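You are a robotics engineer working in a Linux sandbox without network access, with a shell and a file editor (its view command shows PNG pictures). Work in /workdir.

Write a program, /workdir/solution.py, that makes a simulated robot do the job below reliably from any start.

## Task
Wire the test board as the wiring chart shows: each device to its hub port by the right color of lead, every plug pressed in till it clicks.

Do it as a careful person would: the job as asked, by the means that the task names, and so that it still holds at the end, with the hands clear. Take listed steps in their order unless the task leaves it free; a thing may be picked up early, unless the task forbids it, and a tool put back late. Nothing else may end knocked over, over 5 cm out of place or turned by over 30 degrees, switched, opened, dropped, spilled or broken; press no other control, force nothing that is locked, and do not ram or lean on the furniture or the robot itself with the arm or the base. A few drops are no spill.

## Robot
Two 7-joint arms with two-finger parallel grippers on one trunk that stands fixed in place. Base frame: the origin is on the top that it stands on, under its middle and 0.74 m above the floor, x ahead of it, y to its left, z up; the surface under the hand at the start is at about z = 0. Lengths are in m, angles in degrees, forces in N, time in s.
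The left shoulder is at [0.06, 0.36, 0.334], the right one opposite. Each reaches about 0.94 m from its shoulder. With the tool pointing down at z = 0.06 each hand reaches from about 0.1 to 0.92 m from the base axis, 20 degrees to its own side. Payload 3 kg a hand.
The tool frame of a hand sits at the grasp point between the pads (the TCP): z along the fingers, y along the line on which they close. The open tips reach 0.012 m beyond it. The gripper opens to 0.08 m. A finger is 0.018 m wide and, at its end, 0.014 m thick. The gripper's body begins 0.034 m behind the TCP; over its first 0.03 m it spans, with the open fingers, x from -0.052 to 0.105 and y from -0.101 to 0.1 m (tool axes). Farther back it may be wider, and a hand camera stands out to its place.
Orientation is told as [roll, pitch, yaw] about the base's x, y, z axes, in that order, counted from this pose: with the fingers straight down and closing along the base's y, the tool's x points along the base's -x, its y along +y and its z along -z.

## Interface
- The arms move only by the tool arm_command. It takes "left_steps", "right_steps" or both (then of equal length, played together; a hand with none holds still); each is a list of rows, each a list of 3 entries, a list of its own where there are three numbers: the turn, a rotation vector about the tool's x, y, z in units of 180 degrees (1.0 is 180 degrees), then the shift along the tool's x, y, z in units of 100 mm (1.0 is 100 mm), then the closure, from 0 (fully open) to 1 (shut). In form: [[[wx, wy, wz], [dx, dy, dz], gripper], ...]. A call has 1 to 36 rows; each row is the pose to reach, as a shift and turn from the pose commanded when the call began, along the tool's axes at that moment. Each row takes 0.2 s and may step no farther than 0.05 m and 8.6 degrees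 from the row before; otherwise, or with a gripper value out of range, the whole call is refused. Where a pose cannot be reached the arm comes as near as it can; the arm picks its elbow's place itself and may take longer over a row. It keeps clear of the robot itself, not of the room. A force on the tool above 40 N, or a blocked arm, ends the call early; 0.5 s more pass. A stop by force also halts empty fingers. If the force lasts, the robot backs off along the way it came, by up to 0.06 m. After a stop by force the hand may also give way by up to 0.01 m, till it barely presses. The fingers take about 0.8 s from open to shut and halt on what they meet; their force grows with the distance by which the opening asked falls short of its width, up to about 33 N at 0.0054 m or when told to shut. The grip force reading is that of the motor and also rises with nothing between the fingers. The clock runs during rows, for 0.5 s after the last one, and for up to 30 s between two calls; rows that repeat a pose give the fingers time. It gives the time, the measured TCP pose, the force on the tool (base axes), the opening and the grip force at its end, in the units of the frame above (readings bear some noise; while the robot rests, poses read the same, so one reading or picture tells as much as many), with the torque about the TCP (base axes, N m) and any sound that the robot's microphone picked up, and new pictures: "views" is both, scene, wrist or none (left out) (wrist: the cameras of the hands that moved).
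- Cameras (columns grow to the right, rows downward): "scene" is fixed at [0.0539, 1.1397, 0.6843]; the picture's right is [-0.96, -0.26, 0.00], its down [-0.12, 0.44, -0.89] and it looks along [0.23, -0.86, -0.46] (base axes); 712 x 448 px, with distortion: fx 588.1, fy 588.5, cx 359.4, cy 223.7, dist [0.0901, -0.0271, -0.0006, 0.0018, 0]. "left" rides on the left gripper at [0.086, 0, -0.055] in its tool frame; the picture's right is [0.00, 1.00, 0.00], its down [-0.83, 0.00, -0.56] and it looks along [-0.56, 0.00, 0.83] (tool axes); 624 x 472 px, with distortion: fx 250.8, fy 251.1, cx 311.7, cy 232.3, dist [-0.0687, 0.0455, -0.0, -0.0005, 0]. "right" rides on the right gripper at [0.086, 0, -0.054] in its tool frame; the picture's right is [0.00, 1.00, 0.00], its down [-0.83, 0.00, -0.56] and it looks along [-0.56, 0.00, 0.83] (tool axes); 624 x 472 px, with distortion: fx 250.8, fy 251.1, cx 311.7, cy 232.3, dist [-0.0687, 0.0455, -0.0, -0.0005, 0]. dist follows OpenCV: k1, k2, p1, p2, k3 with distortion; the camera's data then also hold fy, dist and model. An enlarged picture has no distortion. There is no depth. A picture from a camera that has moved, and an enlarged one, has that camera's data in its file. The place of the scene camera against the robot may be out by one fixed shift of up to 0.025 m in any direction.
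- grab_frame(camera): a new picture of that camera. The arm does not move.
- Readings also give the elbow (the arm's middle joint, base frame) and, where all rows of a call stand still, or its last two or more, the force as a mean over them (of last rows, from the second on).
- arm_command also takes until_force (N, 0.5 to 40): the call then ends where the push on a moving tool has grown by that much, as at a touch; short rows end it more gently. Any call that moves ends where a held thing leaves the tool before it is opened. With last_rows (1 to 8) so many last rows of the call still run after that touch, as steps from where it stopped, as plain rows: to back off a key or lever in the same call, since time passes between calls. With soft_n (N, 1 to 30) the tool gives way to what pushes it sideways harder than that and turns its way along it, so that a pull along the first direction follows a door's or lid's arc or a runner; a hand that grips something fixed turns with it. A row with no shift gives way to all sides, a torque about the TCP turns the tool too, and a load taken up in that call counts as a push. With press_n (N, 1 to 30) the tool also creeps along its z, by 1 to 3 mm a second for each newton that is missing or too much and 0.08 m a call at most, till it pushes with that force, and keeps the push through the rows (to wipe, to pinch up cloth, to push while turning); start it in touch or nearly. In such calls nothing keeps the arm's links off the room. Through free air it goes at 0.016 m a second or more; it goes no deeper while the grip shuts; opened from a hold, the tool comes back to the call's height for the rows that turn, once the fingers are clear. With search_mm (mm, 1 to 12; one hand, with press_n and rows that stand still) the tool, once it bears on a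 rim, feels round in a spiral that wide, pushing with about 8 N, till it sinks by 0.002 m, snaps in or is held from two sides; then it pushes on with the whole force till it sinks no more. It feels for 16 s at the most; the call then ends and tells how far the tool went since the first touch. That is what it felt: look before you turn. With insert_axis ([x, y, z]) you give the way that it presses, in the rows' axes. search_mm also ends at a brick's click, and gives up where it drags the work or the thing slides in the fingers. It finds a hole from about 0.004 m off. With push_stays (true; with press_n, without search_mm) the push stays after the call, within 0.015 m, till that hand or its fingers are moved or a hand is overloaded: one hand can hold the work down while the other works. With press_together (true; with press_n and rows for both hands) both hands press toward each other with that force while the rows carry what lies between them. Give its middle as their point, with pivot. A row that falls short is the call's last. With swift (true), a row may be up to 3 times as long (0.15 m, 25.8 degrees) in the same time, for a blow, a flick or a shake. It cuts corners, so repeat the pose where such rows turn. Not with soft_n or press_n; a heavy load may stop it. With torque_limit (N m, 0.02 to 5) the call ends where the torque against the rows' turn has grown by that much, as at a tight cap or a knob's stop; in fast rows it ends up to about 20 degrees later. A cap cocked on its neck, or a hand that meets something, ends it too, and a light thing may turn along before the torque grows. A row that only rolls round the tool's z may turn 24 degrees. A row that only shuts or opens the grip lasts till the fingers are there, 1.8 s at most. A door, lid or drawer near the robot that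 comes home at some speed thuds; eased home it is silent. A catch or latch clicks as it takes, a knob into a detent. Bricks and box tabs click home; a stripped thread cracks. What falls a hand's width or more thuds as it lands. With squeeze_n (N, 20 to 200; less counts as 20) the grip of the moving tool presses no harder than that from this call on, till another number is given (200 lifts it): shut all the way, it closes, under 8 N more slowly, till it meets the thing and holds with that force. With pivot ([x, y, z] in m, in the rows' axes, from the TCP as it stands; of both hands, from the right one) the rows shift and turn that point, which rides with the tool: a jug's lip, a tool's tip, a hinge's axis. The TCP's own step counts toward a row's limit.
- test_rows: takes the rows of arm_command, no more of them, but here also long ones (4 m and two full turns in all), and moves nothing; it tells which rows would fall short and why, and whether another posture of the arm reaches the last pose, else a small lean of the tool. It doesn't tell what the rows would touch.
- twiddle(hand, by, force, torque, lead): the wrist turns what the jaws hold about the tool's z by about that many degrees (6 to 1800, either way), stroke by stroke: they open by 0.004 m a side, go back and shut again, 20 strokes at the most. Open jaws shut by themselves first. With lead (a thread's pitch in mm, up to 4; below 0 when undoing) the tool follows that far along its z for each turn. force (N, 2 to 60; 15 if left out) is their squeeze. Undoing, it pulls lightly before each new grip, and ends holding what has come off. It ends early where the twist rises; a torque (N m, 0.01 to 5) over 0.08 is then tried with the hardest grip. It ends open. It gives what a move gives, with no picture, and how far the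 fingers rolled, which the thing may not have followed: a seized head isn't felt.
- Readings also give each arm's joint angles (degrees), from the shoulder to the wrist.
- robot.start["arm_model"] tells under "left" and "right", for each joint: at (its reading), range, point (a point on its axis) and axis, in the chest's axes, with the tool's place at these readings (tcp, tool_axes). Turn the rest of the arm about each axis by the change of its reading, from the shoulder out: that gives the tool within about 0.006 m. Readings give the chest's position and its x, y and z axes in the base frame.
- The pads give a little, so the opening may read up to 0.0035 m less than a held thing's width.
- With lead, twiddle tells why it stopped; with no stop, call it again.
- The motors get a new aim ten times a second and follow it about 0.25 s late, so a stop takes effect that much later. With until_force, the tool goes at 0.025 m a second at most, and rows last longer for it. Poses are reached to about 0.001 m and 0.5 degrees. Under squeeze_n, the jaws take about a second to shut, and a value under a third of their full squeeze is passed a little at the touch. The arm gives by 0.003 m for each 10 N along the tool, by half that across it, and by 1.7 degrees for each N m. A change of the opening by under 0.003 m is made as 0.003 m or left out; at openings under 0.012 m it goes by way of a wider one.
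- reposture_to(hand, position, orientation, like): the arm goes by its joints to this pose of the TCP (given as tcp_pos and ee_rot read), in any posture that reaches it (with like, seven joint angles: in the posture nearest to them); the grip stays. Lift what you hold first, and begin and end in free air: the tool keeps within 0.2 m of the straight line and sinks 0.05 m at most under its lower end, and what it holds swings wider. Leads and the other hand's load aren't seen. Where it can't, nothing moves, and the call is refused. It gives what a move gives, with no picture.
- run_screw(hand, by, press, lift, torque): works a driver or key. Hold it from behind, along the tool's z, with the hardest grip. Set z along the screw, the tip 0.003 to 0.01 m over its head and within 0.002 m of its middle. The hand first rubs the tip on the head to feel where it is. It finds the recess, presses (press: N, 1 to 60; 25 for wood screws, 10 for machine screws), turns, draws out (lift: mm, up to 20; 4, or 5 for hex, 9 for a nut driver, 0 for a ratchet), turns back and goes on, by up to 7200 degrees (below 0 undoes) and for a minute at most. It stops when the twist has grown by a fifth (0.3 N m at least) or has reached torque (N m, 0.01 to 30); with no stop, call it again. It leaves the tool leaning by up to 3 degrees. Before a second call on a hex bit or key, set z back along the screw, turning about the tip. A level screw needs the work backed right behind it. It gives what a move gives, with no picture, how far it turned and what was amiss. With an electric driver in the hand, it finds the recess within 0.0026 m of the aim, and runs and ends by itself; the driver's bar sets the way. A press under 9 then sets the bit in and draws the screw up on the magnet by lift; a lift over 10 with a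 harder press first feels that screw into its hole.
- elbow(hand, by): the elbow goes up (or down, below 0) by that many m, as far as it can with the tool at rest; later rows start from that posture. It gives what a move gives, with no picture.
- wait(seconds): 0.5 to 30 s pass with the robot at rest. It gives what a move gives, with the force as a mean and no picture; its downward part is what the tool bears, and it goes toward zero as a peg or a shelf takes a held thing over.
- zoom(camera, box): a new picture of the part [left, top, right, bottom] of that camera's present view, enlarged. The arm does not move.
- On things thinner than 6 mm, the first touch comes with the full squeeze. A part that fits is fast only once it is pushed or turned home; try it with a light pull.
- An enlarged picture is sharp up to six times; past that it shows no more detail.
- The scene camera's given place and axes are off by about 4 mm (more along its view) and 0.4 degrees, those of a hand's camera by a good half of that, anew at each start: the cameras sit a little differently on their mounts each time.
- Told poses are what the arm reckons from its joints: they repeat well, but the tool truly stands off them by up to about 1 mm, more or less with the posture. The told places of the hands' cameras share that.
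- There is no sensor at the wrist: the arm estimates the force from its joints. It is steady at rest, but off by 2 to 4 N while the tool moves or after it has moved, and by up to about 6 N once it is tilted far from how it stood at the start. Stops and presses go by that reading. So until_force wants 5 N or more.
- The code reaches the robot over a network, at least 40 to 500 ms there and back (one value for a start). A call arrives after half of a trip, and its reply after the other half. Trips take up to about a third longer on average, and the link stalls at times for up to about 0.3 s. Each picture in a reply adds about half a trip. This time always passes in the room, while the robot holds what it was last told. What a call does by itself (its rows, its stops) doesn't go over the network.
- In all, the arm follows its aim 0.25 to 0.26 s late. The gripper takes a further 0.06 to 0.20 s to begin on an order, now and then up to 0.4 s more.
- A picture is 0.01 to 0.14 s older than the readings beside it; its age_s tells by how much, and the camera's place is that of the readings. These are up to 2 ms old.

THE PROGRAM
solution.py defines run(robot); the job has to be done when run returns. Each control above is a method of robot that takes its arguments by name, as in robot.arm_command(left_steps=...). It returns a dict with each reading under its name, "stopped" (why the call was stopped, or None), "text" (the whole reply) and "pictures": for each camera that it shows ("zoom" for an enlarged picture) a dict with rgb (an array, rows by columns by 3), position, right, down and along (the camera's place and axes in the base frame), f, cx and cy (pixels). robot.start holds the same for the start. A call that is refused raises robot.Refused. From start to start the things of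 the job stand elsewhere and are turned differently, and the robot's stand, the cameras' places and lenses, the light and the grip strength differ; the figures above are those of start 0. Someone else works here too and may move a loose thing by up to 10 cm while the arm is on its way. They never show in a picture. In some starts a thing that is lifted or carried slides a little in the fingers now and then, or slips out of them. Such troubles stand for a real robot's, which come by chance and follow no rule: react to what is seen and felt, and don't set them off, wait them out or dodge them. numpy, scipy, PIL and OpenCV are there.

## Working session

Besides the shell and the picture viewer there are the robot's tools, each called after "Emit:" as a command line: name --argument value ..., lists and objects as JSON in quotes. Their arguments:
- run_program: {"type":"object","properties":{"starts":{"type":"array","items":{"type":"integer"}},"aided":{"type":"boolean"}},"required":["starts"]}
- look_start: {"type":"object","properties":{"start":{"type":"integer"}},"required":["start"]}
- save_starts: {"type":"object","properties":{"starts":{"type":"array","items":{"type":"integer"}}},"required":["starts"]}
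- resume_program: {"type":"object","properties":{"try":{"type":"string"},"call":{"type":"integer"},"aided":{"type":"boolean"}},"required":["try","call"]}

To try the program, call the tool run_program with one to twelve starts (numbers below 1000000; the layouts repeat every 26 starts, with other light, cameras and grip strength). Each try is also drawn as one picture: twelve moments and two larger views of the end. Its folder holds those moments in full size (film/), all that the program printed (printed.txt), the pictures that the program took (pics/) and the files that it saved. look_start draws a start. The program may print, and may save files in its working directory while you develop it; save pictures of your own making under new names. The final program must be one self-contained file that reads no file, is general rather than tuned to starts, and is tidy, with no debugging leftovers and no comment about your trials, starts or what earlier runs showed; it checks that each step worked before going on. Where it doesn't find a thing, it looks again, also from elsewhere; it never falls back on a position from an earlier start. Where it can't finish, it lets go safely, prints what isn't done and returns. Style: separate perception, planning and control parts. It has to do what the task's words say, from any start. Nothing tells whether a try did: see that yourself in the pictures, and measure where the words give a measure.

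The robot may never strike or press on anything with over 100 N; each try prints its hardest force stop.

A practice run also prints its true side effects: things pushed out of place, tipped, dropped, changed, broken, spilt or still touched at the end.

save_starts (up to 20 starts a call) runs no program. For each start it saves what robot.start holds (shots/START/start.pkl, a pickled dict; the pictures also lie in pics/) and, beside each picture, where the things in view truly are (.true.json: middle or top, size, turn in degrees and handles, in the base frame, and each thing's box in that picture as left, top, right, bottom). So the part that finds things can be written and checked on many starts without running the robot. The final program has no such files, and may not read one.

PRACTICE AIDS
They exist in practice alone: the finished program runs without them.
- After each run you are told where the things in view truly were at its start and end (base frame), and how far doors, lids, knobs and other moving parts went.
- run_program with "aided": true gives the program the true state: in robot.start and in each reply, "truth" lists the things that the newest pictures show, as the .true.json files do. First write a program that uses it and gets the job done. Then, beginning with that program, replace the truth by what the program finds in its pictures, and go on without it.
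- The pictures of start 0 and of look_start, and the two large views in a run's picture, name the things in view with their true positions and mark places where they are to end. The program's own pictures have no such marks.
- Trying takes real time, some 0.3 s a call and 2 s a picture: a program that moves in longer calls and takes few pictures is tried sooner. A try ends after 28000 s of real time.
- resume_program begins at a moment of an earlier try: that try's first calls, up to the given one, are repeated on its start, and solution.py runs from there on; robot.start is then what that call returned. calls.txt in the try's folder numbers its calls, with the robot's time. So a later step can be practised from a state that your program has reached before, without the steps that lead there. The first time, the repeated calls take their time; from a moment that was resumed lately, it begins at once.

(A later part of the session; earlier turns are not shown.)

```bash
cd /workdir; cat src/e_planner.py
```

```text
OPEN, WIDE, NARROW = 0.074, 0.036, 0.024  # openings of the fingers
NUT_GRIP, BODY_GRIP = 0.011, 0.035  # how far behind its tip the two hands hold a plug
PICK_STANDOFF, TAKE_STANDOFF, HOLE_STANDOFF = 0.12, 0.07, 0.06
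WATCHING = pose_of(turn([0, 1, 0], 20), [-0.075, 0.0, -0.04])  # from the pose for a catch to a level view of the plug
TETHER = 0.22  # how far a hand may take a plug from the cable exit of its mate
PARKED = np.array([-47.0, -40, 0, 120, 0, 100, -45])
SWAP_COST = 7  # of passing a lead to the other hand first, in the units of Reach.cost
DRAG_COST = 14  # of drawing it to a better place first
DRAG_HEIGHT = 0.012
UPRIGHT = Plug(BODY_GRIP * UP, UP)  # the two ways to hold a plug, in tool axes
BY_NUT = Plug(NUT_GRIP * SIDEWAYS + 0.003 * UP, SIDEWAYS)


@dataclass
class Reach:
    """A way for an arm to reach a pose; it goes the last stretch straight, from `ready`."""
    hand: str
    pose: np.ndarray
    joints: np.ndarray
    ready: np.ndarray
    cost: float
    choice: int  # which of the poses on offer it is
    opening: float


@dataclass
class Escort:
    """A way to bring a plug down while the other hand minds its mate, which it caught hanging."""
    cost: float
    catching: Reach
    path: np.ndarray  # postures, from the one for the catch on
    end: Reach


@dataclass
class Load:
    """What a hand carries: a plug in tool axes, with the rest of its lead hanging or tied."""
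    plug: Plug
    hanging: bool = False
    anchor: np.ndarray = None

    @property
    def tail_side(self):
        """Toward which side of the tool's x the cable leaves the hand."""
        return 1 if self.plug.axis[0] < -0.3 else -1

    def hanging_nut(self, poses):
        """Where the nut of the other plug hangs, for one tool pose or for several."""
        rotation, position = poses[..., :3, :3], poses[..., :3, 3]
        bend = angle_between(rotation @ self.plug.axis, UP)[..., None] / 180
        drop = CABLE_LENGTH + PLUG_LENGTH - NUT_GRIP - 0.043 * bend ** 1.5
        return position + rotation @ self.plug.at(PLUG_LENGTH) + 0.04 * bend * self.tail_side * flat(rotation[..., 0]) - drop * UP

    def balls(self, poses):
        """Balls around the rest of the lead, for each of the tool's poses."""
        ends = self.hanging_nut(poses) if self.hanging else np.tile(self.anchor, (len(poses), 1))
        rears = poses[:, :3, 3] + poses[:, :3, :3] @ self.plug.at(PLUG_LENGTH)
        centres = rears[:, None] + np.array([0.35, 0.55, 0.77, 1.0])[:, None] * (ends - rears)[:, None]
        return np.concatenate([centres, np.full((*centres.shape[:2], 1), 0.025)], axis=-1)


def is_held_by_nut(held):
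    """Whether a plug lies across the fingers with its body free for the other hand."""
    return -35 < np.degrees(np.arctan2(held.axis[2], held.axis[0])) < 22 and 0.003 < held.tip @ held.axis < 0.0215


def is_held_upright(held):
    """Whether a plug points along the fingers and stands out far enough to be pressed in."""
    return angle_between(held.axis, UP) < 22 and 0.026 < held.tip @ held.axis < 0.046


def has_free_nut(held):
    """Whether a plug stands out far enough from the fingers for the other hand to take it by its nut."""
    return angle_between(held.axis, UP) < 40 and held.tip @ held.axis > 0.028


def taking_pose(plug, giver_pose):
    """Where a hand must be to take a plug over from behind, with its camera toward the giver."""
    fingers = giver_pose[:3, 2]
    along = unit(plug.axis - max(plug.axis @ fingers - 0.05, 0) * fingers)
    grip = max(BODY_GRIP, (plug.tip - giver_pose[:3, 3]) @ plug.axis + 0.0225)
    return pose_of(axes_from(along, -fingers), plug.at(grip))


def nut_pose(plug, holder_pose):
    """Where a hand must be to take a plug by its nut from a hand that holds it upright."""
    fingers = -holder_pose[:3, 0]
    grip = min(NUT_GRIP, (plug.tip - holder_pose[:3, 3]) @ plug.axis - 0.0225)
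    return pose_of(axes_from(fingers, plug.axis), plug.at(grip) - 0.003 * fingers)


def pose_for(held, plug, side):
    """The tool pose that brings a held plug to a place, with the tool's x toward `side`."""
    rotation = axes_from(plug.axis, side) @ axes_from(held.axis, [1, 0, 0]).T
    return pose_of(rotation, plug.tip - rotation @ held.tip)


def trailed(point, start, ends):
    """Where a point of a lying lead comes to rest when the lead is drawn from start to each of the ends."""
    slack = np.minimum(np.linalg.norm(point - ends, axis=1), 1.1 * np.linalg.norm(point - start))
    return ends + slack[:, None] * unit(point - ends)


class Planner:
    def __init__(self, start, bench):
        self.arms = {hand: Arm(hand, start) for hand in HANDS}
        self.bench = bench

    def shape(self, hand, joints, opening=WIDE):
        arm, joints = self.arms[hand], np.atleast_2d(joints)
        return np.concatenate([arm.balls(joints), carried(arm.tool(joints), finger_balls(opening))], axis=1)

    def clearance(self, hand, joints, other_joints=PARKED, opening=WIDE, load=None):
        """For each posture, how far the arm and its load keep from the bench and the robot."""
        arm, other = self.arms[hand], self.arms[OTHER[hand]]
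        shape, tool = self.shape(hand, joints, opening), arm.tool(joints)
        robot = np.vstack([other.foot, other.keep_out, self.shape(OTHER[hand], other_joints)[0]])
        gaps = [np.min((shape[..., 2] - shape[..., 3])[:, :len(Arm.SHAPE)], axis=1)]
        if load is not None:
            shape = np.concatenate([shape, carried(tool, load.plug.balls())], axis=1)
        if load is not None and load.hanging:
            lead = load.balls(tool)
            gaps += [gap_between(lead, self.bench.arches()) + 0.01, lead[:, -1, 2] - 0.03]
            shape = np.concatenate([shape, lead], axis=1)
        outer = shape[:, Arm.FROM_WRIST:]
        gaps += [self.bench.clearance(shape[:, 3:]), gap_between(shape[:, 3:], robot), gap_between(outer, arm.foot),
                 gap_between(outer, shape[:, :Arm.NEAR_SHOULDER])]
        return np.min(gaps, axis=0)

    def reaches(self, hand, poses, costs, standoff=0.0, least=0.02, opening=WIDE, load=None, swivels=(0,), other=PARKED):
        """The ways to reach any of the poses, the best first.

        Each begins at the standoff: a distance back along the tool, or a pose in the tool's axes.
        """
        arm, poses = self.arms[hand], np.reshape(poses, (-1, 4, 4))
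        index, joints = arm.postures(poses, swivels)
        if len(index) == 0:
            return []
        ready, reached = arm.solve(poses[index] @ (standoff if np.ndim(standoff) else backed_off(np.eye(4), standoff)), joints, 8)
        near, far = (self.clearance(hand, posture, other, opening, load) for posture in (joints, ready))
        cost = (np.broadcast_to(costs, len(poses))[index] + np.maximum(arm.strain(joints), arm.strain(ready))
                + 2 * np.maximum(1 - (np.minimum(near, far) - least) / 0.015, 0) ** 2)
        usable = reached & (np.minimum(near, far) >= least) & (np.abs(ready - joints).max(axis=1) < 45)
        return [Reach(hand, poses[index[i]], joints[i], ready[i], cost[i], index[i], opening) for i in np.argsort(cost) if usable[i]]

    def route(self, hand, start, goal, other_joints, load=None, other_load=None):
        """Postures that lead from start to goal when the joints go evenly from each to the next."""
        arm, cables = self.arms[hand], self.bench.arches()
        if other_load is not None:
            cables = np.vstack([cables, other_load.balls(self.arms[OTHER[hand]].tool(other_joints[None]))[0]])
        shares = np.linspace(0, 1, 33)[:, None]
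        even, swell = start + shares * (goal - start), np.sin(np.pi * shares)
        ends = arm.tool(even[[0, -1]])[:, :3, 3]
        least = min(0.015, self.clearance(hand, even[[0, -1]], other_joints, load=load).min() - 0.004)

        def cost(path):
            tool = arm.tool(path)[:, :3, 3]
            gaps = self.clearance(hand, path, other_joints, load=load)
            stretch = np.zeros(len(path)) if load is None or load.anchor is None else np.linalg.norm(tool - load.anchor, axis=1)
            if (gaps.min() < least or stretch.max() > max(TETHER, stretch[0], stretch[-1]) + 0.01
                    or tool[:, 2].min() < min(0.1, ends[:, 2].min() - 0.005) or np.abs(tool[:, 1]).max() > 0.68):
                return np.inf
            brushes = gap_between(self.shape(hand, path)[:, Arm.NEAR_SHOULDER:], cables)
            return (np.linalg.norm(np.diff(tool, axis=0), axis=1).sum() + np.abs(np.diff(path, axis=0)).max(axis=1).sum() / 500
                    + 3 * np.mean(np.maximum(1 - gaps / 0.05, 0) ** 2) + np.mean(np.maximum(0.5 - brushes / 0.04, 0)))

        paths = [even]
        for bulge in product((0, 0.08), (0,), (0, 0.06, 0.14)):
            poses = arm.tool(even)
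            poses[:, :3, 3] = ends[0] + shares * (ends[1] - ends[0]) + swell * bulge
            path, reached = arm.solve(poses, even, 10)
            if reached[1:-1].all() and np.abs(np.diff(path, axis=0)).max() < 20:
                paths.append(np.vstack([start, path[1:-1], goal]))
        costs = [cost(path) for path in paths]
        dice = np.random.default_rng(0)
        while len(paths) < 300 and (np.isinf(min(costs)) or 10 < len(paths) < 40):
            detour = dice.normal(0, 8 + len(paths) / 10, 7) * [1, 1, 0.5, 1, 1, 1, 1] * swell ** dice.uniform(0.6, 1.4)
            paths.append(np.clip(even + detour, np.minimum(arm.low + 3, even), np.maximum(arm.high - 3, even)))
            costs.append(cost(paths[-1]))
        if np.isinf(min(costs)):
            raise Trouble(f"no clear route for the {hand} arm")
        path = paths[int(np.argmin(costs))]
        return self.corners(hand, path, np.clip(0.4 * self.clearance(hand, path, other_joints, load=load), 0.004, 0.05 if load is None else 0.02))

    def corners(self, hand, path, leeway):
        """As few of a path's postures as keep the arm within the leeway of that path."""
        arm, kept = self.arms[hand], [0]
        centres, tool = arm.balls(path)[..., :3], arm.tool(path)[:, :3, 3]
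        while kept[-1] < len(path) - 1:
            first = kept[-1]
            for last in range(len(path) - 1, first, -1):
                part, count = slice(first, last + 1), last - first + 1
                off = np.linalg.norm(arm.balls(np.linspace(path[first], path[last], count))[..., :3] - centres[part], axis=2)
                bow = np.linalg.norm(np.linspace(tool[first], tool[last], count) - tool[part], axis=1).max()
                sag = min(tool[first, 2], tool[last, 2]) - tool[part, 2].min()
                if np.all(off.max(axis=1) <= leeway[part]) and bow < 0.12 and sag < 0.02:
                    break
            kept.append(last)
        return path[kept[1:]]

    def pinch(self, rotation, point, openings, obstacles, cables):
        """The best way for fingers turned like this to shut on a point: cost, pose and opening."""
        options = [(np.inf, None, None)]
        for opening, aside, cost in openings:
            swept = box_grid([-0.01, -opening / 2 - 0.015, 0.012], [0.01, opening / 2 + 0.015, 0.012], 0.007)
            pose = pose_of(rotation, point + aside * rotation[:, 1] - 0.006 * rotation[:, 2])
            tips = place(pose, swept)
            lack = np.max(self.bench.height_under(tips) + 0.0015 - tips[:, 2])
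            snags = gap_between(balls(place(pose, swept * [0.6, 0.85, 0.5]), 0.005), cables) < 0
            pose = shifted(pose, max(lack + 0.003 * snags, 0) * UP)
            fingers = carried(pose[None], finger_balls(opening))
            room, depth = gap_between(fingers, obstacles)[0], unplace(pose, point)[2]
            if room > -0.004 and depth < 0.0115 and self.bench.clearance(fingers)[0] > 0.001:
                options.append((cost + 4 * snags + max(1 - room / 0.004, 0) * 2 + max(depth - 0.008, 0) * 500, pose, opening))
            if options[-1][0] < 0.5:
                break
        return min(options, key=lambda option: option[0])

    def grasps(self, hand, plug, any_way=False):
        """Ways to pick a plug up by its nut, the best first.  With any_way, by its body and from all sides."""
        bench = self.bench
        obstacles = np.vstack([np.zeros((0, 4))] + [other.balls() for plugs in bench.loose.values() for other in plugs
                                                    if np.linalg.norm(other.middle - plug.middle) > 0.01])
        cables = np.vstack(list(bench.cables.values()))
        cables = balls(cables[np.linalg.norm(cables - plug.middle, axis=1) < 0.08], CABLE_RADIUS)
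        point, dip = plug.at(BODY_MIDDLE if any_way else NUT_GRIP), angle_between(plug.axis, UP) - 90
        skews = np.add.outer((0, 180), (0, -25, 25, -50, 50)).ravel() if any_way else (0, -14, 14, -28, 28, -42, 42)
        turns = []
        for skew, lean, roll in product(skews, (0, 11, 22, 33, -6, -14), (0, -8, 8)):
            pitch = dip * np.cos(np.radians(skew)) - lean
            cost = (pitch / (20 if pitch < 0 or any_way else 6)) ** 2 + abs((skew + 90) % 180 - 90) / 7 + abs(roll) / 8
            cost += 5 * (skew > 90)  # held like that, it has to be laid down again
            if -30 < pitch < 17:
                rotation = axes_from(-UP, turn(UP, skew) @ plug.axis) @ turn([0, 1, 0], -lean) @ turn(SIDEWAYS, roll)
                turns.append((cost, np.radians(skew), rotation))
        turns.sort(key=lambda option: option[0])
        found = []
        for first in range(0, len(turns), 16):
            if found and found[0].cost < turns[first][0]:
                break
            options = []
            for cost, skew, rotation in turns[first:first + 16]:
                extra = 2 * (0.009 * abs(np.tan(skew)) + PLUG_RADIUS / abs(np.cos(skew)) - PLUG_RADIUS)
                openings = [(WIDE + extra, 0, 0)] + [(NARROW + extra, aside, 0.5 + 200 * abs(aside)) for aside in (0, 0.003, -0.003)]
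                more, pose, opening = self.pinch(rotation, point, openings, obstacles, cables)
                if pose is not None:
                    options.append((cost + more + self.bad_luck(hand, pose, 11), pose, opening))
            if options:
                costs, poses, openings = zip(*options)
                found += [replace(reach, opening=openings[reach.choice]) for reach in
                          self.reaches(hand, poses, costs, PICK_STANDOFF, 0.001, 2 * PLUG_RADIUS, swivels=(0, -30, 30))]
                found.sort(key=lambda reach: reach.cost)
        return found

    def bad_luck(self, hand, pose, degrees):
        """A cost for poses that were tried before, and more of it within so many degrees of them."""
        steps = [pose_step(tried.pose, pose) for tried in self.bench.attempts if tried.hand == hand]
        return sum(2 + 3 * (np.degrees(np.linalg.norm(spin)) < degrees) for spin, shift in steps if np.linalg.norm(shift) < 0.015)

    def lifts(self, hand, joints, load):
        """Postures in which a lead that was picked up hangs free."""
        pose = self.arms[hand].tool(joints)
        inward = unit(flat(self.bench.board.middle - pose[:3, 3]))
< truncated lines 266-269 >
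...found if abs(reach.joints[6] - joints[6]) < 100]

    def handovers(self, giver, start, load):
        """Pairs of reaches that bring the two hands together in a V, the best first."""
        taker, board = OTHER[giver], self.bench.board
        across = np.array([0.0, 1.0 if taker == "left" else -1.0, 0.0])
        if load.anchor is None:
            places = [np.array(place_) for place_ in product((0.32, 0.4), (-0.06, 0.0, 0.06), (0.48, 0.57))]
        else:
            aims = product((0.0, 0.3, 0.6), (-0.35, 0.0, 0.35), (1.0,))
            places = [load.anchor + (TETHER - 0.015) * unit(aim) for aim in aims]
        poses, costs = [], []
        for position, swing, lean, slope in product(places, (-25, 0, 25), (0, 18, 36), (32, 45, 58)):
            frame = turn(UP, swing) @ turn([0, 1, 0], lean)
            axis = frame @ (-np.cos(np.radians(slope)) * across - np.sin(np.radians(slope)) * UP)
            fingers = axes_from(axis, frame @ -UP)
            rotation = fingers @ axes_from(load.plug.axis, UP).T
            pose = pose_of(rotation, position)
            hang = -UP if load.anchor is None else unit(load.anchor - place(pose, load.plug.at(PLUG_LENGTH + 0.03)))
            poses.append(pose)
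            costs.append((fingers[:, 1] @ hang / 0.25) ** 2 + max(hang @ axis - 0.75, 0) * 6
                         + np.linalg.norm(position - board.middle) * 2)
        givings = self.reaches(giver, poses, costs, TAKE_STANDOFF, 0.025, load=load)
        givings = sorted(givings, key=lambda reach: reach.cost + np.abs(reach.joints - start).max() / 200)[:150]
        takings = [taking_pose(load.plug.placed(giving.pose), giving.pose) for giving in givings]
        pairs = []
        for taking in self.reaches(taker, takings, 0.0, TAKE_STANDOFF, 0.025) if takings else []:
            giving = givings[taking.choice]
            a, b = self.shape(giver, giving.joints), self.shape(taker, taking.joints)
            gap = min(gap_between(a[:, :-len(Arm.HAND) - 6], b)[0], gap_between(a, b[:, :-len(Arm.HAND) - 6])[0])
            brush = gap_between(np.concatenate([a, b], axis=1), self.bench.arches())[0]
            if gap > 0.02:
                pairs.append((giving.cost + taking.cost + max(1 - brush / 0.03, 0), giving, taking))
        return [pair[1:] for pair in sorted(pairs, key=lambda pair: pair[0])]

    def hand_backs(self, giver, taker_start, load):
        """Pairs of reaches for a handover the other way round: from an upright grip to one on the nut."""
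        return [pair[::-1] for pair in self.handovers(OTHER[giver], taker_start, replace(load, plug=BY_NUT))]

    def insertions(self, hand, hole, toward, held=UPRIGHT):
        """Ways to press a held plug into a hole with its cable leaving about `toward` a point."""
        seat = self.bench.seated_plug(hole)
        sides = [heading(self.bench.board.yaw + yaw) for yaw in range(0, 360, 15)]
        turns = np.array([0.0 if toward is None else angle_between(-side, flat(toward - seat.tip)) for side in sides])
        poses = np.array([pose_for(held, seat, side) for side in sides])
        costs = (turns / 22) ** 2 + [2 * self.bad_luck(hand, pose, 40) for pose in poses]
        return self.reaches(hand, poses[turns < 115], costs[turns < 115], HOLE_STANDOFF, 0.002, NARROW)

    def sweep(self, hand, joints, hole, seat, held, cable):
        """Level shifts from a hole between which a held pin can push a cable off it; None if there are none."""
        arm, options = self.arms[hand], []
        distances = np.linalg.norm(cable, axis=1)
        near = cable[distances < max(distances.min(), 0.0045) + 0.005]
        for yaw, back, on in product(range(0, 360, 20), (0.008, 0.012, 0.016), (0.008, 0.014, 0.02)):
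            way = heading(self.bench.board.yaw + yaw)
            free = np.linalg.norm(cable + back * way, axis=1).min()
            swept = np.mean((np.abs(near @ np.cross(UP, way)) < 0.005) & (near @ way > -back))
            options.append((8 * max(1 - free / 0.008, 0) ** 2 - swept - 60 * on - 40 * back - 80 * np.mean(near @ way), -back * way, on * way))
        options = sorted(options, key=lambda option: option[0])
        poses = np.array([shifted(seat, shift + (PIN_LENGTH + 0.002) * UP) for _, *shifts in options for shift in shifts])
        postures, reached = arm.solve(poses, np.tile(joints, (len(poses), 1)))
        body = carried(poses, held.balls()[1:])
        room = np.minimum(self.clearance(hand, postures, opening=0.014), self.bench.clearance(body))
        usable = (reached & (room > 0.002)).reshape(-1, 2).all(axis=1)
        return next((option[1:] for option, good in zip(options, usable) if good), None)

    def retreat(self, hand, joints, other_joints):
        """A pose to which an empty hand can back off from where it is close to something, or None."""
        arm, pose = self.arms[hand], self.arms[hand].tool(joints)
        near_hand = gap_between(self.shape(hand, joints), self.shape(OTHER[hand], other_joints)[0])[0] < 0.06
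        if not near_hand and pose[2, 3] > 0.25:
            return None
        poses = np.array([backed_off(pose, 0.07), backed_off(pose, 0.04), shifted(pose, 0.06 * UP)])
        postures, reached = arm.solve(poses, np.tile(joints, (len(poses), 1)))
        room = self.clearance(hand, np.vstack([joints, postures]), other_joints)
        return next((pose for pose, good in zip(poses, reached & (room[1:] > min(room[0], 0.01))) if good), None)

    def catchings(self, hand, beside):
        """Ways to take a hanging plug by its nut, a little above and to one side of a point."""
        outward = -90 if hand == "right" else 90
        options = list(product(outward + np.arange(-90, 91, 15), (-40, -20, 0, 20, 40), (0.13, 0.155)))
        poses = [pose_of(axes_from(-heading(yaw + skew), -UP), beside + 0.13 * heading(yaw) + rise * UP) for yaw, skew, rise in options]
        costs = [(skew / 40) ** 2 + 20 * (rise - 0.13) for _, skew, rise in options]
        found = self.reaches(hand, poses, costs, WATCHING, 0.012, OPEN, swivels=(0, -30, 30))
        for reach in found:
            brush = gap_between(self.shape(hand, [reach.joints, reach.ready]), self.bench.arches()).min()
            reach.cost += max(-brush / 0.015, 0)
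        return sorted(found, key=lambda reach: reach.cost)

    def escort(self, ends, held):
        """The best way to one of these reaches, all for the same spot, with a lead that hangs."""
        if not ends:
            return None
        hand, spot, load = ends[0].hand, ends[0].pose[:3, 3], Load(held)
        arm, best = self.arms[hand], None
        pairs = [(catching.cost + end.cost + (off / 30) ** 2, catching, end)
                 for catching, end in product(self.catchings(OTHER[hand], spot)[:60], ends)
                 if (off := angle_between(flat(catching.pose[:3, 3] - spot), load.tail_side * end.pose[:3, 0])) < 50]
        for cost, catching, end in sorted(pairs, key=lambda pair: pair[0])[:60]:
            if best is not None and cost > best.cost:
                break
            last = backed_off(end.pose, HOLE_STANDOFF)
            lift = catching.pose[:3, 3] - load.hanging_nut(last)
            poses = np.array([shifted(last, lift * [aside, aside, up]) for aside, up in ((1, 1), (0.3, 0.8), (0, 0.55), (0, 0.3))])
            path, reached = arm.solve(poses, np.tile(end.ready, (len(poses), 1)))
            path = np.vstack([path, end.ready])
            if not reached.all() or np.abs(np.diff(path, axis=0)).max() > 50:
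                continue
            shapes = self.shape(hand, np.vstack([path, end.joints]))
            room = min(*(gap_between(shapes, other).min() for other in self.shape(OTHER[hand], [catching.joints, catching.ready])),
                       self.clearance(hand, path, catching.joints).min() + 0.01)
            cost += arm.strain(path).max() / 2 + 2 * max(1 - room / 0.05, 0)
            if room > 0.025 and (best is None or cost < best.cost):
                best = Escort(cost, catching, path, end)
        return best

    def swap(self, hand, held):
        """An escort that ends in free air, so that the lead can be left to the other hand."""
        escorts = []
        for y in (-0.06, 0.0, 0.06):
            poses = [pose_of(axes_from(-UP, heading(yaw)), [0.3, y, 0.28]) for yaw in range(0, 360, 15)]
            escorts.append(self.escort(self.reaches(hand, poses, 0.0, HOLE_STANDOFF), held))
        return min(filter(None, escorts), key=lambda escort: escort.cost, default=None)

    def wiring(self, hand, holes, seated_hole=None, held=UPRIGHT):
        """What it costs a hand to fill a lead's open holes, the one to begin with, and its escort or insertion."""
        options = [(np.inf, None, None)]
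        if seated_hole is not None:
            insertions = self.insertions(hand, holes[0], self.bench.cable_exit(seated_hole), held)
            options += [(insertion.cost, holes[0], insertion) for insertion in insertions]
        else:
            for first, second in (holes, holes[::-1]):
                later = self.insertions(hand, second, self.bench.cable_exit(first))
                escort = self.escort(self.insertions(hand, first, None, held), held) if later else None
                options += [(escort.cost + later[0].cost, first, escort)] if escort else []
        return min(options, key=lambda option: option[0])

    def crowding(self, points, colour=None):
        """A cost for leaving plugs of a lead at these points, where they may be hard to pick up again."""
        bench, spots = self.bench, balls(flat(points) + 0.01 * UP, 0)[:, None]
        leads = balls(np.vstack([cable for other, cable in bench.cables.items() if other != colour]), 0)
        bases = balls([arm.base for arm in self.arms.values()], 0)
        lacks = (90 * (0.09 - bench.clearance(spots)), 100 * (0.06 - gap_between(spots, leads)), 100 * (0.3 - gap_between(spots, bases)),
                 150 * (0.14 - bench.inside_edges(points)), 150 * (points[:, 0] - 0.56))
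        return np.maximum(lacks, 0).sum(axis=0) + 20 * ~bench.has_room_for(points)

    def laying(self, hand, load):
        """A posture from which to lower a held lead onto a free spot, and the reach for that spot."""
        arm, pitch = self.arms[hand], np.degrees(np.arctan2(load.plug.axis[2], abs(load.plug.axis[0])))
        tilt = turn([0, 1, 0], np.clip(-load.tail_side * pitch, -15, 15))
        height = max(0.018, 0.009 + np.max(load.plug.at(np.array([0, PLUG_LENGTH])) @ tilt[2]))
        options = list(product((0.13, 0.16, 0.3, 0.36, 0.42, 0.48), np.arange(-0.48, 0.49, 0.04), range(0, 360, 30)))
        poses = np.array([pose_of(axes_from(-UP, heading(yaw)) @ tilt, [x, y, height]) for x, y, yaw in options])
        spots, tails = poses[:, :3, 3], load.tail_side * unit(flat(poses[:, :3, 0]))
        camera = balls(spots - 0.09 * tails + 0.05 * UP, 0.02)[:, None]  # of a hand that picks the plug up again
        costs = self.crowding(spots) + 4 * np.maximum(1 - self.bench.clearance(camera) / 0.03, 0) + 2 * np.abs(spots[:, 1])
        if load.hanging:
            for behind, aside in ((0.1, -0.08), (0.1, 0.0), (0.1, 0.08), (0.19, 0.0)):
                costs += self.crowding(spots + behind * tails + aside * np.cross(UP, tails)) / 3
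        else:
            toward = flat(load.anchor - spots)
            costs[(np.linalg.norm(toward, axis=1) > TETHER) | (angle_between(tails, toward) > 70)] = np.inf
        best = np.argsort(costs)[:200]
        for reach in self.reaches(hand, poses[best], costs[best], 0.1, 0.004, OPEN):
            if not load.hanging and reach.cost < np.inf:
                return reach.ready, reach
            above, reached = arm.solve(shifted(reach.pose, 0.15 * tails[best[reach.choice]] + 0.39 * UP)[None], [reach.ready])
            if load.hanging and reached[0] and self.clearance(hand, above, load=load)[0] > 0.015:
                return above[0], reach
        return None, None

    def cable_pinches(self, hand, colour):
        """Ways to pinch a lead's cable where it lies straight and by itself on the table."""
        cable, poses, costs = self.bench.cables[colour], [], []
        for plug in self.bench.loose[colour]:
            cable = cable[np.linalg.norm(cable - plug.middle, axis=1) < CABLE_LENGTH]
        things = np.vstack([balls(points, 0) for other, points in self.bench.cables.items() if other != colour]
                           + [plug.balls() for plugs in self.bench.loose.values() for plug in plugs])
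        for point in cable[np.unique(np.round(cable / 0.025), axis=0, return_index=True)[1]]:
            near = cable[np.linalg.norm(cable - point, axis=1) < 0.018]
            middle = near.mean(axis=0)
            _, sizes, axes = np.linalg.svd(near - middle)
            if len(near) < 7 or sizes[1] > 0.4 * sizes[0] or gap_between(balls(middle, 0), things) < 0.03:
                continue
            for skew, flip, lean in product((0, -30, 30), (0, 180), (0, -15, 15, -30, 30)):
                rotation = axes_from(-UP, turn(UP, skew + flip) @ axes[0]) @ turn([0, 1, 0], lean)
                poses.append(pose_of(rotation, flat(middle) + 0.001 * UP - rotation @ [-0.009 * np.sign(lean), 0, 0.012]))
                costs.append(abs(skew) / 20 + (lean / 20) ** 2 + self.bad_luck(hand, poses[-1], 11))
        return self.reaches(hand, poses, costs, PICK_STANDOFF, 0.004, swivels=(0, -30, 30)) if poses else []

    def drags(self, colour):
        """Ways to draw a lead into the open, the best first: a pinch of its cable and the pose at which to let go."""
        shifts = np.array([length * heading(yaw) for length, yaw in product(np.arange(0.12, 0.4, 0.045), range(0, 360, 12))])
        options = []
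        for hand in HANDS if self.bench.loose[colour] else []:
            arm = self.arms[hand]
            for pinching in self.cable_pinches(hand, colour)[:24:2]:
                start = shifted(pinching.pose, DRAG_HEIGHT * UP)
                ends = flat(start[:3, 3]) + shifts
                plugs = [trailed(plug.middle, start[:3, 3], ends) for plug in self.bench.loose[colour]]
                crowdings = np.array([self.crowding(plug, colour) for plug in plugs])
                costs = (pinching.cost / 2 + 5 * np.linalg.norm(shifts, axis=1) + self.crowding(ends, colour) / 3 + crowdings.min(axis=0)
                         + crowdings.max(axis=0) / 4 + 8 * np.maximum(1 - np.linalg.norm(plugs[0] - plugs[-1], axis=1) / 0.06, 0))
                for i in np.argsort(costs)[:6]:
                    poses = np.array([shifted(start, share * shifts[i]) for share in np.linspace(0, 1, 9)])
                    path, reached = arm.solve(np.vstack([poses, [backed_off(poses[-1], PICK_STANDOFF)]]), [pinching.joints] * 10)
                    if reached.all() and self.clearance(hand, path).min() > 0.004:
                        options.append((costs[i], pinching, poses[-1]))
        return [option[1:] for option in sorted(options, key=lambda option: option[0])]
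```

```bash
cd /workdir; cat src/d_planning.py; cat dev/hooks.py dev/main_x.py dev/main_full.py dev/build.py
```

```text
# ======================================================================================
# Planning: the arms' kinematics, what is in the way, and the choice of poses and routes
# ======================================================================================

class Arm:
    """One arm's kinematics, and its shape as balls (x, y, z, radius).  The left arm mirrors the right one."""

    # Per joint (modified Denavit-Hartenberg): length, offset, twist.
    LINKS = ((0, 0.333, 0), (0, 0, -90), (0, 0.316, 90), (0.0825, 0, 90), (-0.0825, 0.384, -90), (0, 0, 90), (0.088, 0, 90))
    FOOT = np.array([[0, 0, 0.02, 0.078], [0, 0, 0.09, 0.07], [0, 0, 0.16, 0.062], [0, 0, 0.23, 0.062],
                     [-0.07, 0.03, 0.03, 0.075], [-0.07, -0.03, 0.03, 0.075]])
    KEEP_OUT = balls(np.outer(np.arange(0, 0.26, 0.03), UP), 0.106)  # the robot keeps the other arm out of this
    # Per ball: the frame that it rides on (7 is the tool's), its place there and its radius.
    UPPER_ARM = ((0, 0, -0.07, 0, 0.06), (0, 0, 0, 0, 0.065), (1, 0, 0, 0.07, 0.06), (1, 0, -0.1, 0, 0.06),
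                 (1, 0, -0.17, 0, 0.06), (2, 0, 0, -0.08, 0.06), (2, 0.08, 0.05, 0, 0.06), (3, 0, 0, 0.05, 0.06))
    FOREARM = ((3, -0.08, 0.08, 0, 0.06), (4, 0, 0, -0.23, 0.06), (4, 0, 0.05, -0.17, 0.05), (4, 0, 0.085, -0.09, 0.035))
    WRIST = ((4, 0, 0.075, 0, 0.055), (5, 0, 0, 0.005, 0.055), (5, 0.088, 0.03, 0, 0.05), (5, 0.088, -0.02, 0, 0.05),
             (6, 0, 0, 0.075, 0.048), (6, 0.05, 0.05, 0.085, 0.028))
    HAND = (tuple((7, 0, y, z, 0.029) for y in np.linspace(-0.076, 0.076, 6) for z in (-0.061, -0.08))
            + ((7, -0.036, 0, -0.05, 0.019), (7, -0.036, 0, -0.072, 0.019), (7, 0.05, 0, -0.095, 0.017),
               (7, 0.093, 0, -0.065, 0.019)))
    SHAPE = np.array(UPPER_ARM + FOREARM + WRIST + HAND)
    NEAR_SHOULDER, FROM_WRIST = len(UPPER_ARM), len(UPPER_ARM + FOREARM)

    def __init__(self, hand, start):
        model = start["arm_model"][hand]
        mirror = 1 if hand == "right" else -1
        self.signs = np.array([mirror, 1, mirror, -1, mirror, -1, mirror])
        self.zeros = np.array([0, 0, 0, 0, 0, 180, 45 * mirror])
        self.low, self.high = np.array(model["range"], float).T
        self.base = np.add(start["chest position"], model["point"][0]) - self.LINKS[0][1] * UP
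        self.flange = pose_of(turn(UP, 180 - 45 * mirror), 0.207 * UP)
        self.foot, self.keep_out = self.FOOT + np.append(self.base, 0), self.KEEP_OUT + np.append(self.base, 0)
        self.centres = self.SHAPE[:, 1:4] * np.where(np.isin(self.SHAPE[:, :1], (1, 3, 5)), [1, 1, mirror], [1, mirror, 1])

    def frames(self, joints):
        """The frames of the seven joints and of the tool, for each row of joint angles."""
        angles = np.radians(np.atleast_2d(joints) * self.signs + self.zeros)
        frame, frames = pose_of(np.eye(3), self.base), []
        for (length, offset, twist), cos, sin in zip(self.LINKS, np.cos(angles).T, np.sin(angles).T):
            spin = np.tile(np.eye(4), (len(angles), 1, 1))
            spin[:, 0, 0], spin[:, 0, 1], spin[:, 1, 0], spin[:, 1, 1], spin[:, 2, 3] = cos, -sin, sin, cos, offset
            cos, sin = np.cos(np.radians(twist)), np.sin(np.radians(twist))
            frame = frame @ np.array([[1, 0, 0, length], [0, cos, -sin, 0], [0, sin, cos, 0], [0, 0, 0, 1]]) @ spin
            frames.append(frame)
        return np.stack(frames + [frame @ self.flange], axis=1)

    def tool(self, joints):
        poses = self.frames(joints)[:, 7]
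        return poses if np.ndim(joints) == 2 else poses[0]

    def balls(self, joints):
        frames = self.frames(joints)[:, self.SHAPE[:, 0].astype(int)]
        centres = np.einsum("nkij,kj->nki", frames[..., :3, :3], self.centres) + frames[..., :3, 3]
        return np.concatenate([centres, np.broadcast_to(self.SHAPE[:, 4:], (*centres.shape[:2], 1))], axis=-1)

    def sweep(self, start, goal, stride=0.025, degrees=6):
        """The tool's poses, a stride apart, while the joints go evenly from start to goal."""
        poses = self.tool(np.linspace(start, goal, 11))
        steps = [pose_step(a, b) for a, b in zip(poses, poses[1:])]
        most = max(max(np.degrees(np.linalg.norm(spin)) / degrees, np.linalg.norm(shift) / stride) for spin, shift in steps)
        return self.tool(np.linspace(start, goal, int(10 * most) + 2))[1:]

    def solve(self, poses, seeds, rounds=25):
        """Joint angles for tool poses, with joint 3 kept as in the seed; and which are reached."""
        joints, free = np.array(seeds, float), [0, 1, 3, 4, 5, 6]
        for _ in range(rounds):
            frames = self.frames(joints)
            tool = frames[:, 7]
            spin = Rotation.from_matrix(poses[:, :3, :3] @ tool[:, :3, :3].swapaxes(1, 2)).as_rotvec()
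            error = np.hstack([poses[:, :3, 3] - tool[:, :3, 3], 0.3 * spin])
            axes = frames[:, free][..., :3, 2] * self.signs[free, None]
            levers = tool[:, None, :3, 3] - frames[:, free][..., :3, 3]
            slopes = np.concatenate([np.cross(axes, levers), 0.3 * axes], axis=2)
            step = np.linalg.solve(slopes @ slopes.swapaxes(1, 2) + 1e-4 * np.eye(6), slopes @ error[..., None])[..., 0]
            joints[:, free] += np.degrees(step) / np.maximum(np.abs(step).max(axis=1, keepdims=True) / 0.4, 1)
            joints = np.clip(joints, self.low + 3, self.high - 3)
        return joints, np.linalg.norm(error, axis=1) < 0.0005

    def postures(self, poses, swivels=(0,)):
        """Elbow-up postures that reach the poses: the index of each one's pose, and its joints."""
        index, swivel, wrap = (grid.ravel() for grid in np.meshgrid(np.arange(len(poses)), swivels, (-90, 90)))
        poses = np.asarray(poses)[index]
        outward = poses[:, :3, 3] - 0.2 * poses[:, :3, 2] - self.base
        seeds = np.tile([0.0, 10, 0, 120, 0, 50, 0], (len(index), 1))
        seeds[:, 0] = self.signs[0] * np.degrees(np.arctan2(outward[:, 1], outward[:, 0])) - swivel
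        seeds[:, 2] = swivel
        twist = Rotation.from_matrix(self.tool(seeds)[:, :3, :3].swapaxes(1, 2) @ poses[:, :3, :3]).as_quat()
        roll = self.signs[6] * 2 * np.degrees(np.arctan2(twist[:, 2], twist[:, 3]))
        middle = (self.low[6] + self.high[6]) / 2 + wrap / 3
        seeds[:, 6] = np.clip((roll - middle + 180) % 360 - 180 + middle, self.low[6] + 5, self.high[6] - 5)
        _, distinct = np.unique(np.column_stack([index, np.round(seeds)]), axis=0, return_index=True)
        joints, reached = self.solve(poses[distinct], seeds[distinct])
        return index[distinct][reached], joints[reached]

    def strain(self, joints):
        """A cost that grows near the joints' limits and with a folded or stretched arm."""
        room = np.minimum(joints - self.low, self.high - joints)
        elbow, wrist = joints[..., 3], joints[..., 5]
        return (np.sum(np.maximum(1 - room / 22, 0) ** 2, axis=-1) * 3 + np.maximum((elbow - 148) / 10, 0) ** 2
                + np.maximum((50 - elbow) / 20, 0) ** 2 + np.maximum((15 - wrist) / 12, 0) ** 2
                + np.abs(joints[..., 2]) / 100 + (joints[..., 4] / 130) ** 2)


def finger_balls(opening):
    return np.array([[0, side * (opening / 2 + out), z, radius] for side in (-1, 1) for out, z, radius in
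                     ((0.007, 0.003, 0.009), (0.009, -0.010, 0.0105), (0.012, -0.024, 0.0125))])


def carried(poses, shape):
    """Balls given in tool axes, for each of the tool's poses."""
    centres = shape[:, :3] @ poses[:, :3, :3].swapaxes(1, 2) + poses[:, None, :3, 3]
    return np.concatenate([centres, np.broadcast_to(shape[:, 3:], (len(poses), len(shape), 1))], axis=-1)


def gap_between(a, b):
    """The least distance between two sets of balls."""
    if a.shape[-2] == 0 or b.shape[-2] == 0:
        return np.full(a.shape[:-2], np.inf)
    p, q = a[..., :3], b[..., :3]
    squares = np.sum(p * p, -1)[..., None] + np.sum(q * q, -1)[..., None, :] - 2 * p @ q.swapaxes(-1, -2)
    return np.min(np.sqrt(np.maximum(squares, 0)) - a[..., 3:] - b[..., None, :, 3], axis=(-1, -2))


def box_distance(points, boxes, rounded=False):
    """The distance to the nearest of the boxes, or of the upright cylinders that fit into them."""
    low, high = np.moveaxis(np.array(boxes), 1, 0)
    offsets = np.abs(points[..., None, :] - (low + high) / 2)
    if rounded:
        offsets[..., 0], offsets[..., 1] = np.linalg.norm(offsets[..., :2], axis=-1), 0
    outside = offsets - (high - low) / 2
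    return np.min(np.linalg.norm(np.maximum(outside, 0), axis=-1) + np.minimum(outside.max(axis=-1), 0), axis=-1)


class Bench:
    """What is known of the bench and of the things on it."""

    WALL = 0.77
    TOP = ((-0.05, -0.63), (0.74, 0.63))  # y is counted from the board, which is fixed amid the bench
    POST = np.array([[0.03, 0, 0.02, 0.052], [0.03, 0, 0.1, 0.05], [0.02, 0, 0.19, 0.04], [0.0, 0, 0.27, 0.04],
                     [-0.03, 0, 0.35, 0.04], [-0.05, 0, 0.43, 0.04], [-0.07, 0, 0.51, 0.04]])

    def __init__(self):
        self.board = None
        self.chart = None
        self.bins = np.zeros((0, 3))
        self.seated = {}  # hole -> colour
        self.attempts = []  # the grasps and insertions that were tried so far
        self.loose = {colour: [] for colour in LEAD_HUES}
        self.cables = {colour: np.zeros((0, 3)) for colour in LEAD_HUES}

    def seated_plug(self, hole):
        return Plug(self.board.holes[hole] - PIN_LENGTH * UP, -UP)

    def cable_exit(self, hole):
        return self.seated_plug(hole).at(PLUG_LENGTH)

    def inside_edges(self, points):
        """How far points lie inside the edges of the bench top."""
        points = points[..., :2] - [0, self.board.middle[1]]
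        return np.minimum(points - self.TOP[0], self.TOP[1] - points).min(axis=-1)

    def has_room_for(self, points):
        """Whether points lie over the bench top, and not where the bins stand."""
        on_top = self.inside_edges(points) > 0
        return on_top & (gap_between(balls(flat(points), 0)[:, None], balls(flat(self.bins), 0)) > 0.02).reshape(on_top.shape)

    def height_under(self, points):
        """The height of the table, or of the board, under each of the points."""
        local = unplace(self.board.pose, points)[..., None, :2]
        low, high = np.moveaxis(np.array(Board.BLOCKS), 1, 0)
        over = np.all((local >= low[:, :2]) & (local <= high[:, :2]), axis=-1)
        return np.max(over * (high[:, 2] + Board.FACE_HEIGHT), axis=-1)

    def arches(self):
        """Balls around where the cables of finished leads stand."""
        ends = [[self.cable_exit(hole) for hole in self.seated if self.seated[hole] == colour] for colour in LEAD_HUES]
        tops = [a + share * (b - a) + 0.025 * UP for a, b in (pair for pair in ends if len(pair) == 2)
                for share in (0.05, 0.5, 0.95)]
        return balls(tops, 0.04)

    def holes_at_risk(self, wire, wires):
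        """How many holes of the other wires lie where this one's cable may come down: beside its middle."""
        ends = self.board.holes[self.board.holes_of(wire)]
        dips = ends.mean(axis=0) + np.outer([-0.04, 0.04], np.cross(UP, unit(ends[1] - ends[0])))
        return sum(np.linalg.norm(dips - self.board.holes[hole], axis=1).min() < 0.022
                   for other in wires if other is not wire for hole in self.board.holes_of(other))

    def clearance(self, shape):
        """The least distance from each set of balls to anything firm, the table aside."""
        points, radii = shape[..., :3], shape[..., 3]
        distances = [self.WALL - points[..., 0]]
        if self.board is not None:
            local = unplace(self.board.pose, points)
            distances += [box_distance(local, Board.BLOCKS), box_distance(local, Board.KNOBS, rounded=True)]
        if self.chart is not None:
            x, y, z = np.moveaxis(unplace(self.chart.pose, points), -1, 0)
            outside = np.stack([(Chart.LEAN * z - Chart.HALF_DEPTH - x) / np.hypot(1, Chart.LEAN),
                                np.abs(y) - Chart.HALF_WIDTH, z - Chart.HEIGHT])
            distances.append(np.maximum(outside.max(axis=0), np.linalg.norm(np.maximum(outside[:2], 0), axis=0) - 1e-3))
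        firm = np.vstack([self.POST, balls(self.bins, 0.025)] + [self.seated_plug(hole).balls() for hole in self.seated])
        return np.minimum(np.min(np.min(distances, axis=0) - radii, axis=-1), gap_between(shape, firm))


import pickle, time as _time, os, json
np.set_printoptions(precision=4, suppress=True, linewidth=200)
DEV = dict(n=0, pics=[], truth=[], t0=_time.process_time(), log=open('log.txt', 'w'), job=None)
def dev_log(*a):
    print(*a, file=DEV['log'], flush=True)
def dev_note(*a):
    dev_log('   ', *[round(x, 4) if isinstance(x, float) else x for x in a])
def dev_call(rig, control, arguments):
    DEV['n'] += 1
    s = rig.state
    if 'truth' in s and s.get('pictures'):
        t = s['truth']; DEV['truth'] = t['things'] if isinstance(t, dict) else t
    if control in ('wait', 'grab_frame', 'zoom') or 'views' in arguments: return
    h = arguments.get('hand') or ('left' if 'left_steps' in arguments else 'right')
    extra = [l for l in s['text'].split('\n') if l.strip() and not l.startswith(('left_', 'right_', 'chest', 'time', 'left joints', 'right joints'))]
    opts = {k: v for k, v in arguments.items() if k in ('until_force', 'press_n', 'search_mm')}
    dev_log(DEV['n'], 't%.0f' % s['time'], control[:3], h[0], s[h + '_tcp_pos'], [round(v) for v in s[h + '_joint angles']], 'F', s[h + '_force'], 'gap', s[h + '_finger_gap'], opts or '', str(s['stopped'] or '')[:60], ' '.join(extra)[:120])
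def dev_picture(job, hand, blockers, data):
    k = len(DEV['pics'])
    cv2.imwrite('p%03d.png' % k, data['rgb'][:, :, ::-1])
    DEV['pics'].append(dict(data={a: b for a, b in data.items() if a != 'rgb'}, hand=hand, gains=job.gains[hand], mount=job.mounts[hand], pose=job.rig.pose(hand), blockers=blockers, truth=DEV['truth'], call=DEV['n']))
    dev_log('    pic', k, hand, 'call', DEV['n'])
def dev_plug(job, tag, colour, plug, pose=None):
    txt = ''
    ts = [t for t in DEV['truth'] if t['name'] == colour + ' plug']
    if ts:
        t = min(ts, key=lambda t: np.linalg.norm(t['centre'] - plug.at(0.0265)))
        txt = 'err %s tilt %s/%.1f' % (((plug.at(0.0265) - t['centre']) * 1000).round(1), t.get('tilt'), angle_between(plug.axis, -UP))
    p = plug if pose is None else plug.seen_from(pose)
    dev_log('   ', tag, colour, 'm%.2f' % plug.match, 'tip', (p.tip * 1000).round(1), 'axis', p.axis.round(3), txt)
def dev_dump(job, name):
    b = job.bench
    pickle.dump(dict(board=(b.board.pose[:3, 3], b.board.yaw), chart=b.chart.pose, bins=b.bins, seated=dict(b.seated), cables=dict(b.cables),
        loose={c: [(p.tip, p.axis, p.match) for p in v] for c, v in b.loose.items()}, wires=[(w.colour, w.device, w.port) for w in job.wires],
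        gains=job.gains, mounts=job.mounts, boards={h: (x.pose[:3, 3], x.yaw) for h, x in job.boards.items()}, closure=dict(job.rig.closure), held={h: (p.tip, p.axis) for h, p in job.held.items()}, wire=job.wire and job.wire.colour, failures=job.failures,
        start={k: v for k, v in DEV['start'].items() if k != 'pictures'}), open(name, 'wb'))
def dev_end(job):
    pickle.dump(DEV['pics'], open('pics.pkl', 'wb'))
    try: dev_dump(job, 'bench.pkl')
    except Exception as e: dev_log('no dump', e)
    print('calls', DEV['n'], 'pics', len(DEV['pics']), 'cpu %.0f' % (_time.process_time() - DEV['t0']), 'seated', len(job.bench.seated))
def dev_load(job, path):
    D = pickle.load(open(path, 'rb')); b = job.bench
    DEV['start'] = D['start']
    b.board = Board(*D['board']); b.chart = Chart(0, 0, 0); b.chart.pose = D['chart']; b.bins = D['bins']; b.seated = D['seated']; b.cables = D['cables']
    b.loose = {c: [Plug(*p) for p in v] for c, v in D['loose'].items()}
    job.wires = [Wire(*w) for w in D['wires']]; job.gains = D['gains']; job.mounts = D['mounts']; job.boards = {h: Board(*v) for h, v in D['boards'].items()}
    job.rig.closure = D['closure']; job.held = {h: Plug(*p) for h, p in D.get('held', {}).items()}
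    job.wire = next((w for w in job.wires if w.colour == D.get('wire')), None); job.failures = D.get('failures', 0)
def dev_step(job):
    dev_dump(job, 'step%03d.pkl' % DEV['n']); pickle.dump(DEV['pics'], open('pics.pkl', 'wb'))
    dev_log('STEP call', DEV['n'], 't%.0f' % job.rig.state['time'], job.wire and job.wire.colour, {h: ((p.tip * 1000).round(1), p.axis.round(2)) for h, p in job.held.items()}, job.bench.seated)
def dev_setback(trouble):
    import traceback
    dev_note('SETBACK', trouble)
    if not isinstance(trouble, Trouble): dev_log(traceback.format_exc())
_run = run
def run(robot):
    if 'arm_model' not in robot.start:
        robot.start = {**pickle.load(open('/workdir/shots/0/start.pkl', 'rb')), **robot.start}
    _run(robot)
def dev_main(job):
    DEV['start'] = job.rig.robot.start
    job.survey()
    advance = job.advance; done = set()
    def tricky():
        if len(job.held) == 1 and job.wire.colour not in done:
            (hand, held), = job.held.items()
            if not job.load(hand).hanging:
                done.add(job.wire.colour)
                dev_step(job); dev_note('FORCED lay down')
                if len(done) % 2:
                    return job.lay_down(hand)
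                job.rig.set_fingers(hand, WIDE)   # as if it slipped out
                job.check_grips()
        return advance()
    job.advance = tricky
    job.wire_up()
    raise Trouble('end')
def dev_main(job):
    DEV['start'] = job.rig.robot.start
import sys, glob
src = ''.join(open(f).read() for f in sorted(glob.glob('/workdir/src/[a-z]_*.py')))
mode = sys.argv[1]
if mode == 'final':
    src = ''.join(l for l in src.splitlines(True) if not l.rstrip().endswith('# DEV'))
else:
    src += open('/workdir/dev/hooks.py').read() + open(f'/workdir/dev/main_{mode}.py').read()
compile(src, 'solution.py', 'exec')
open('/workdir/solution.py', 'w').write(src)
print(len(src.splitlines()), 'lines')
```

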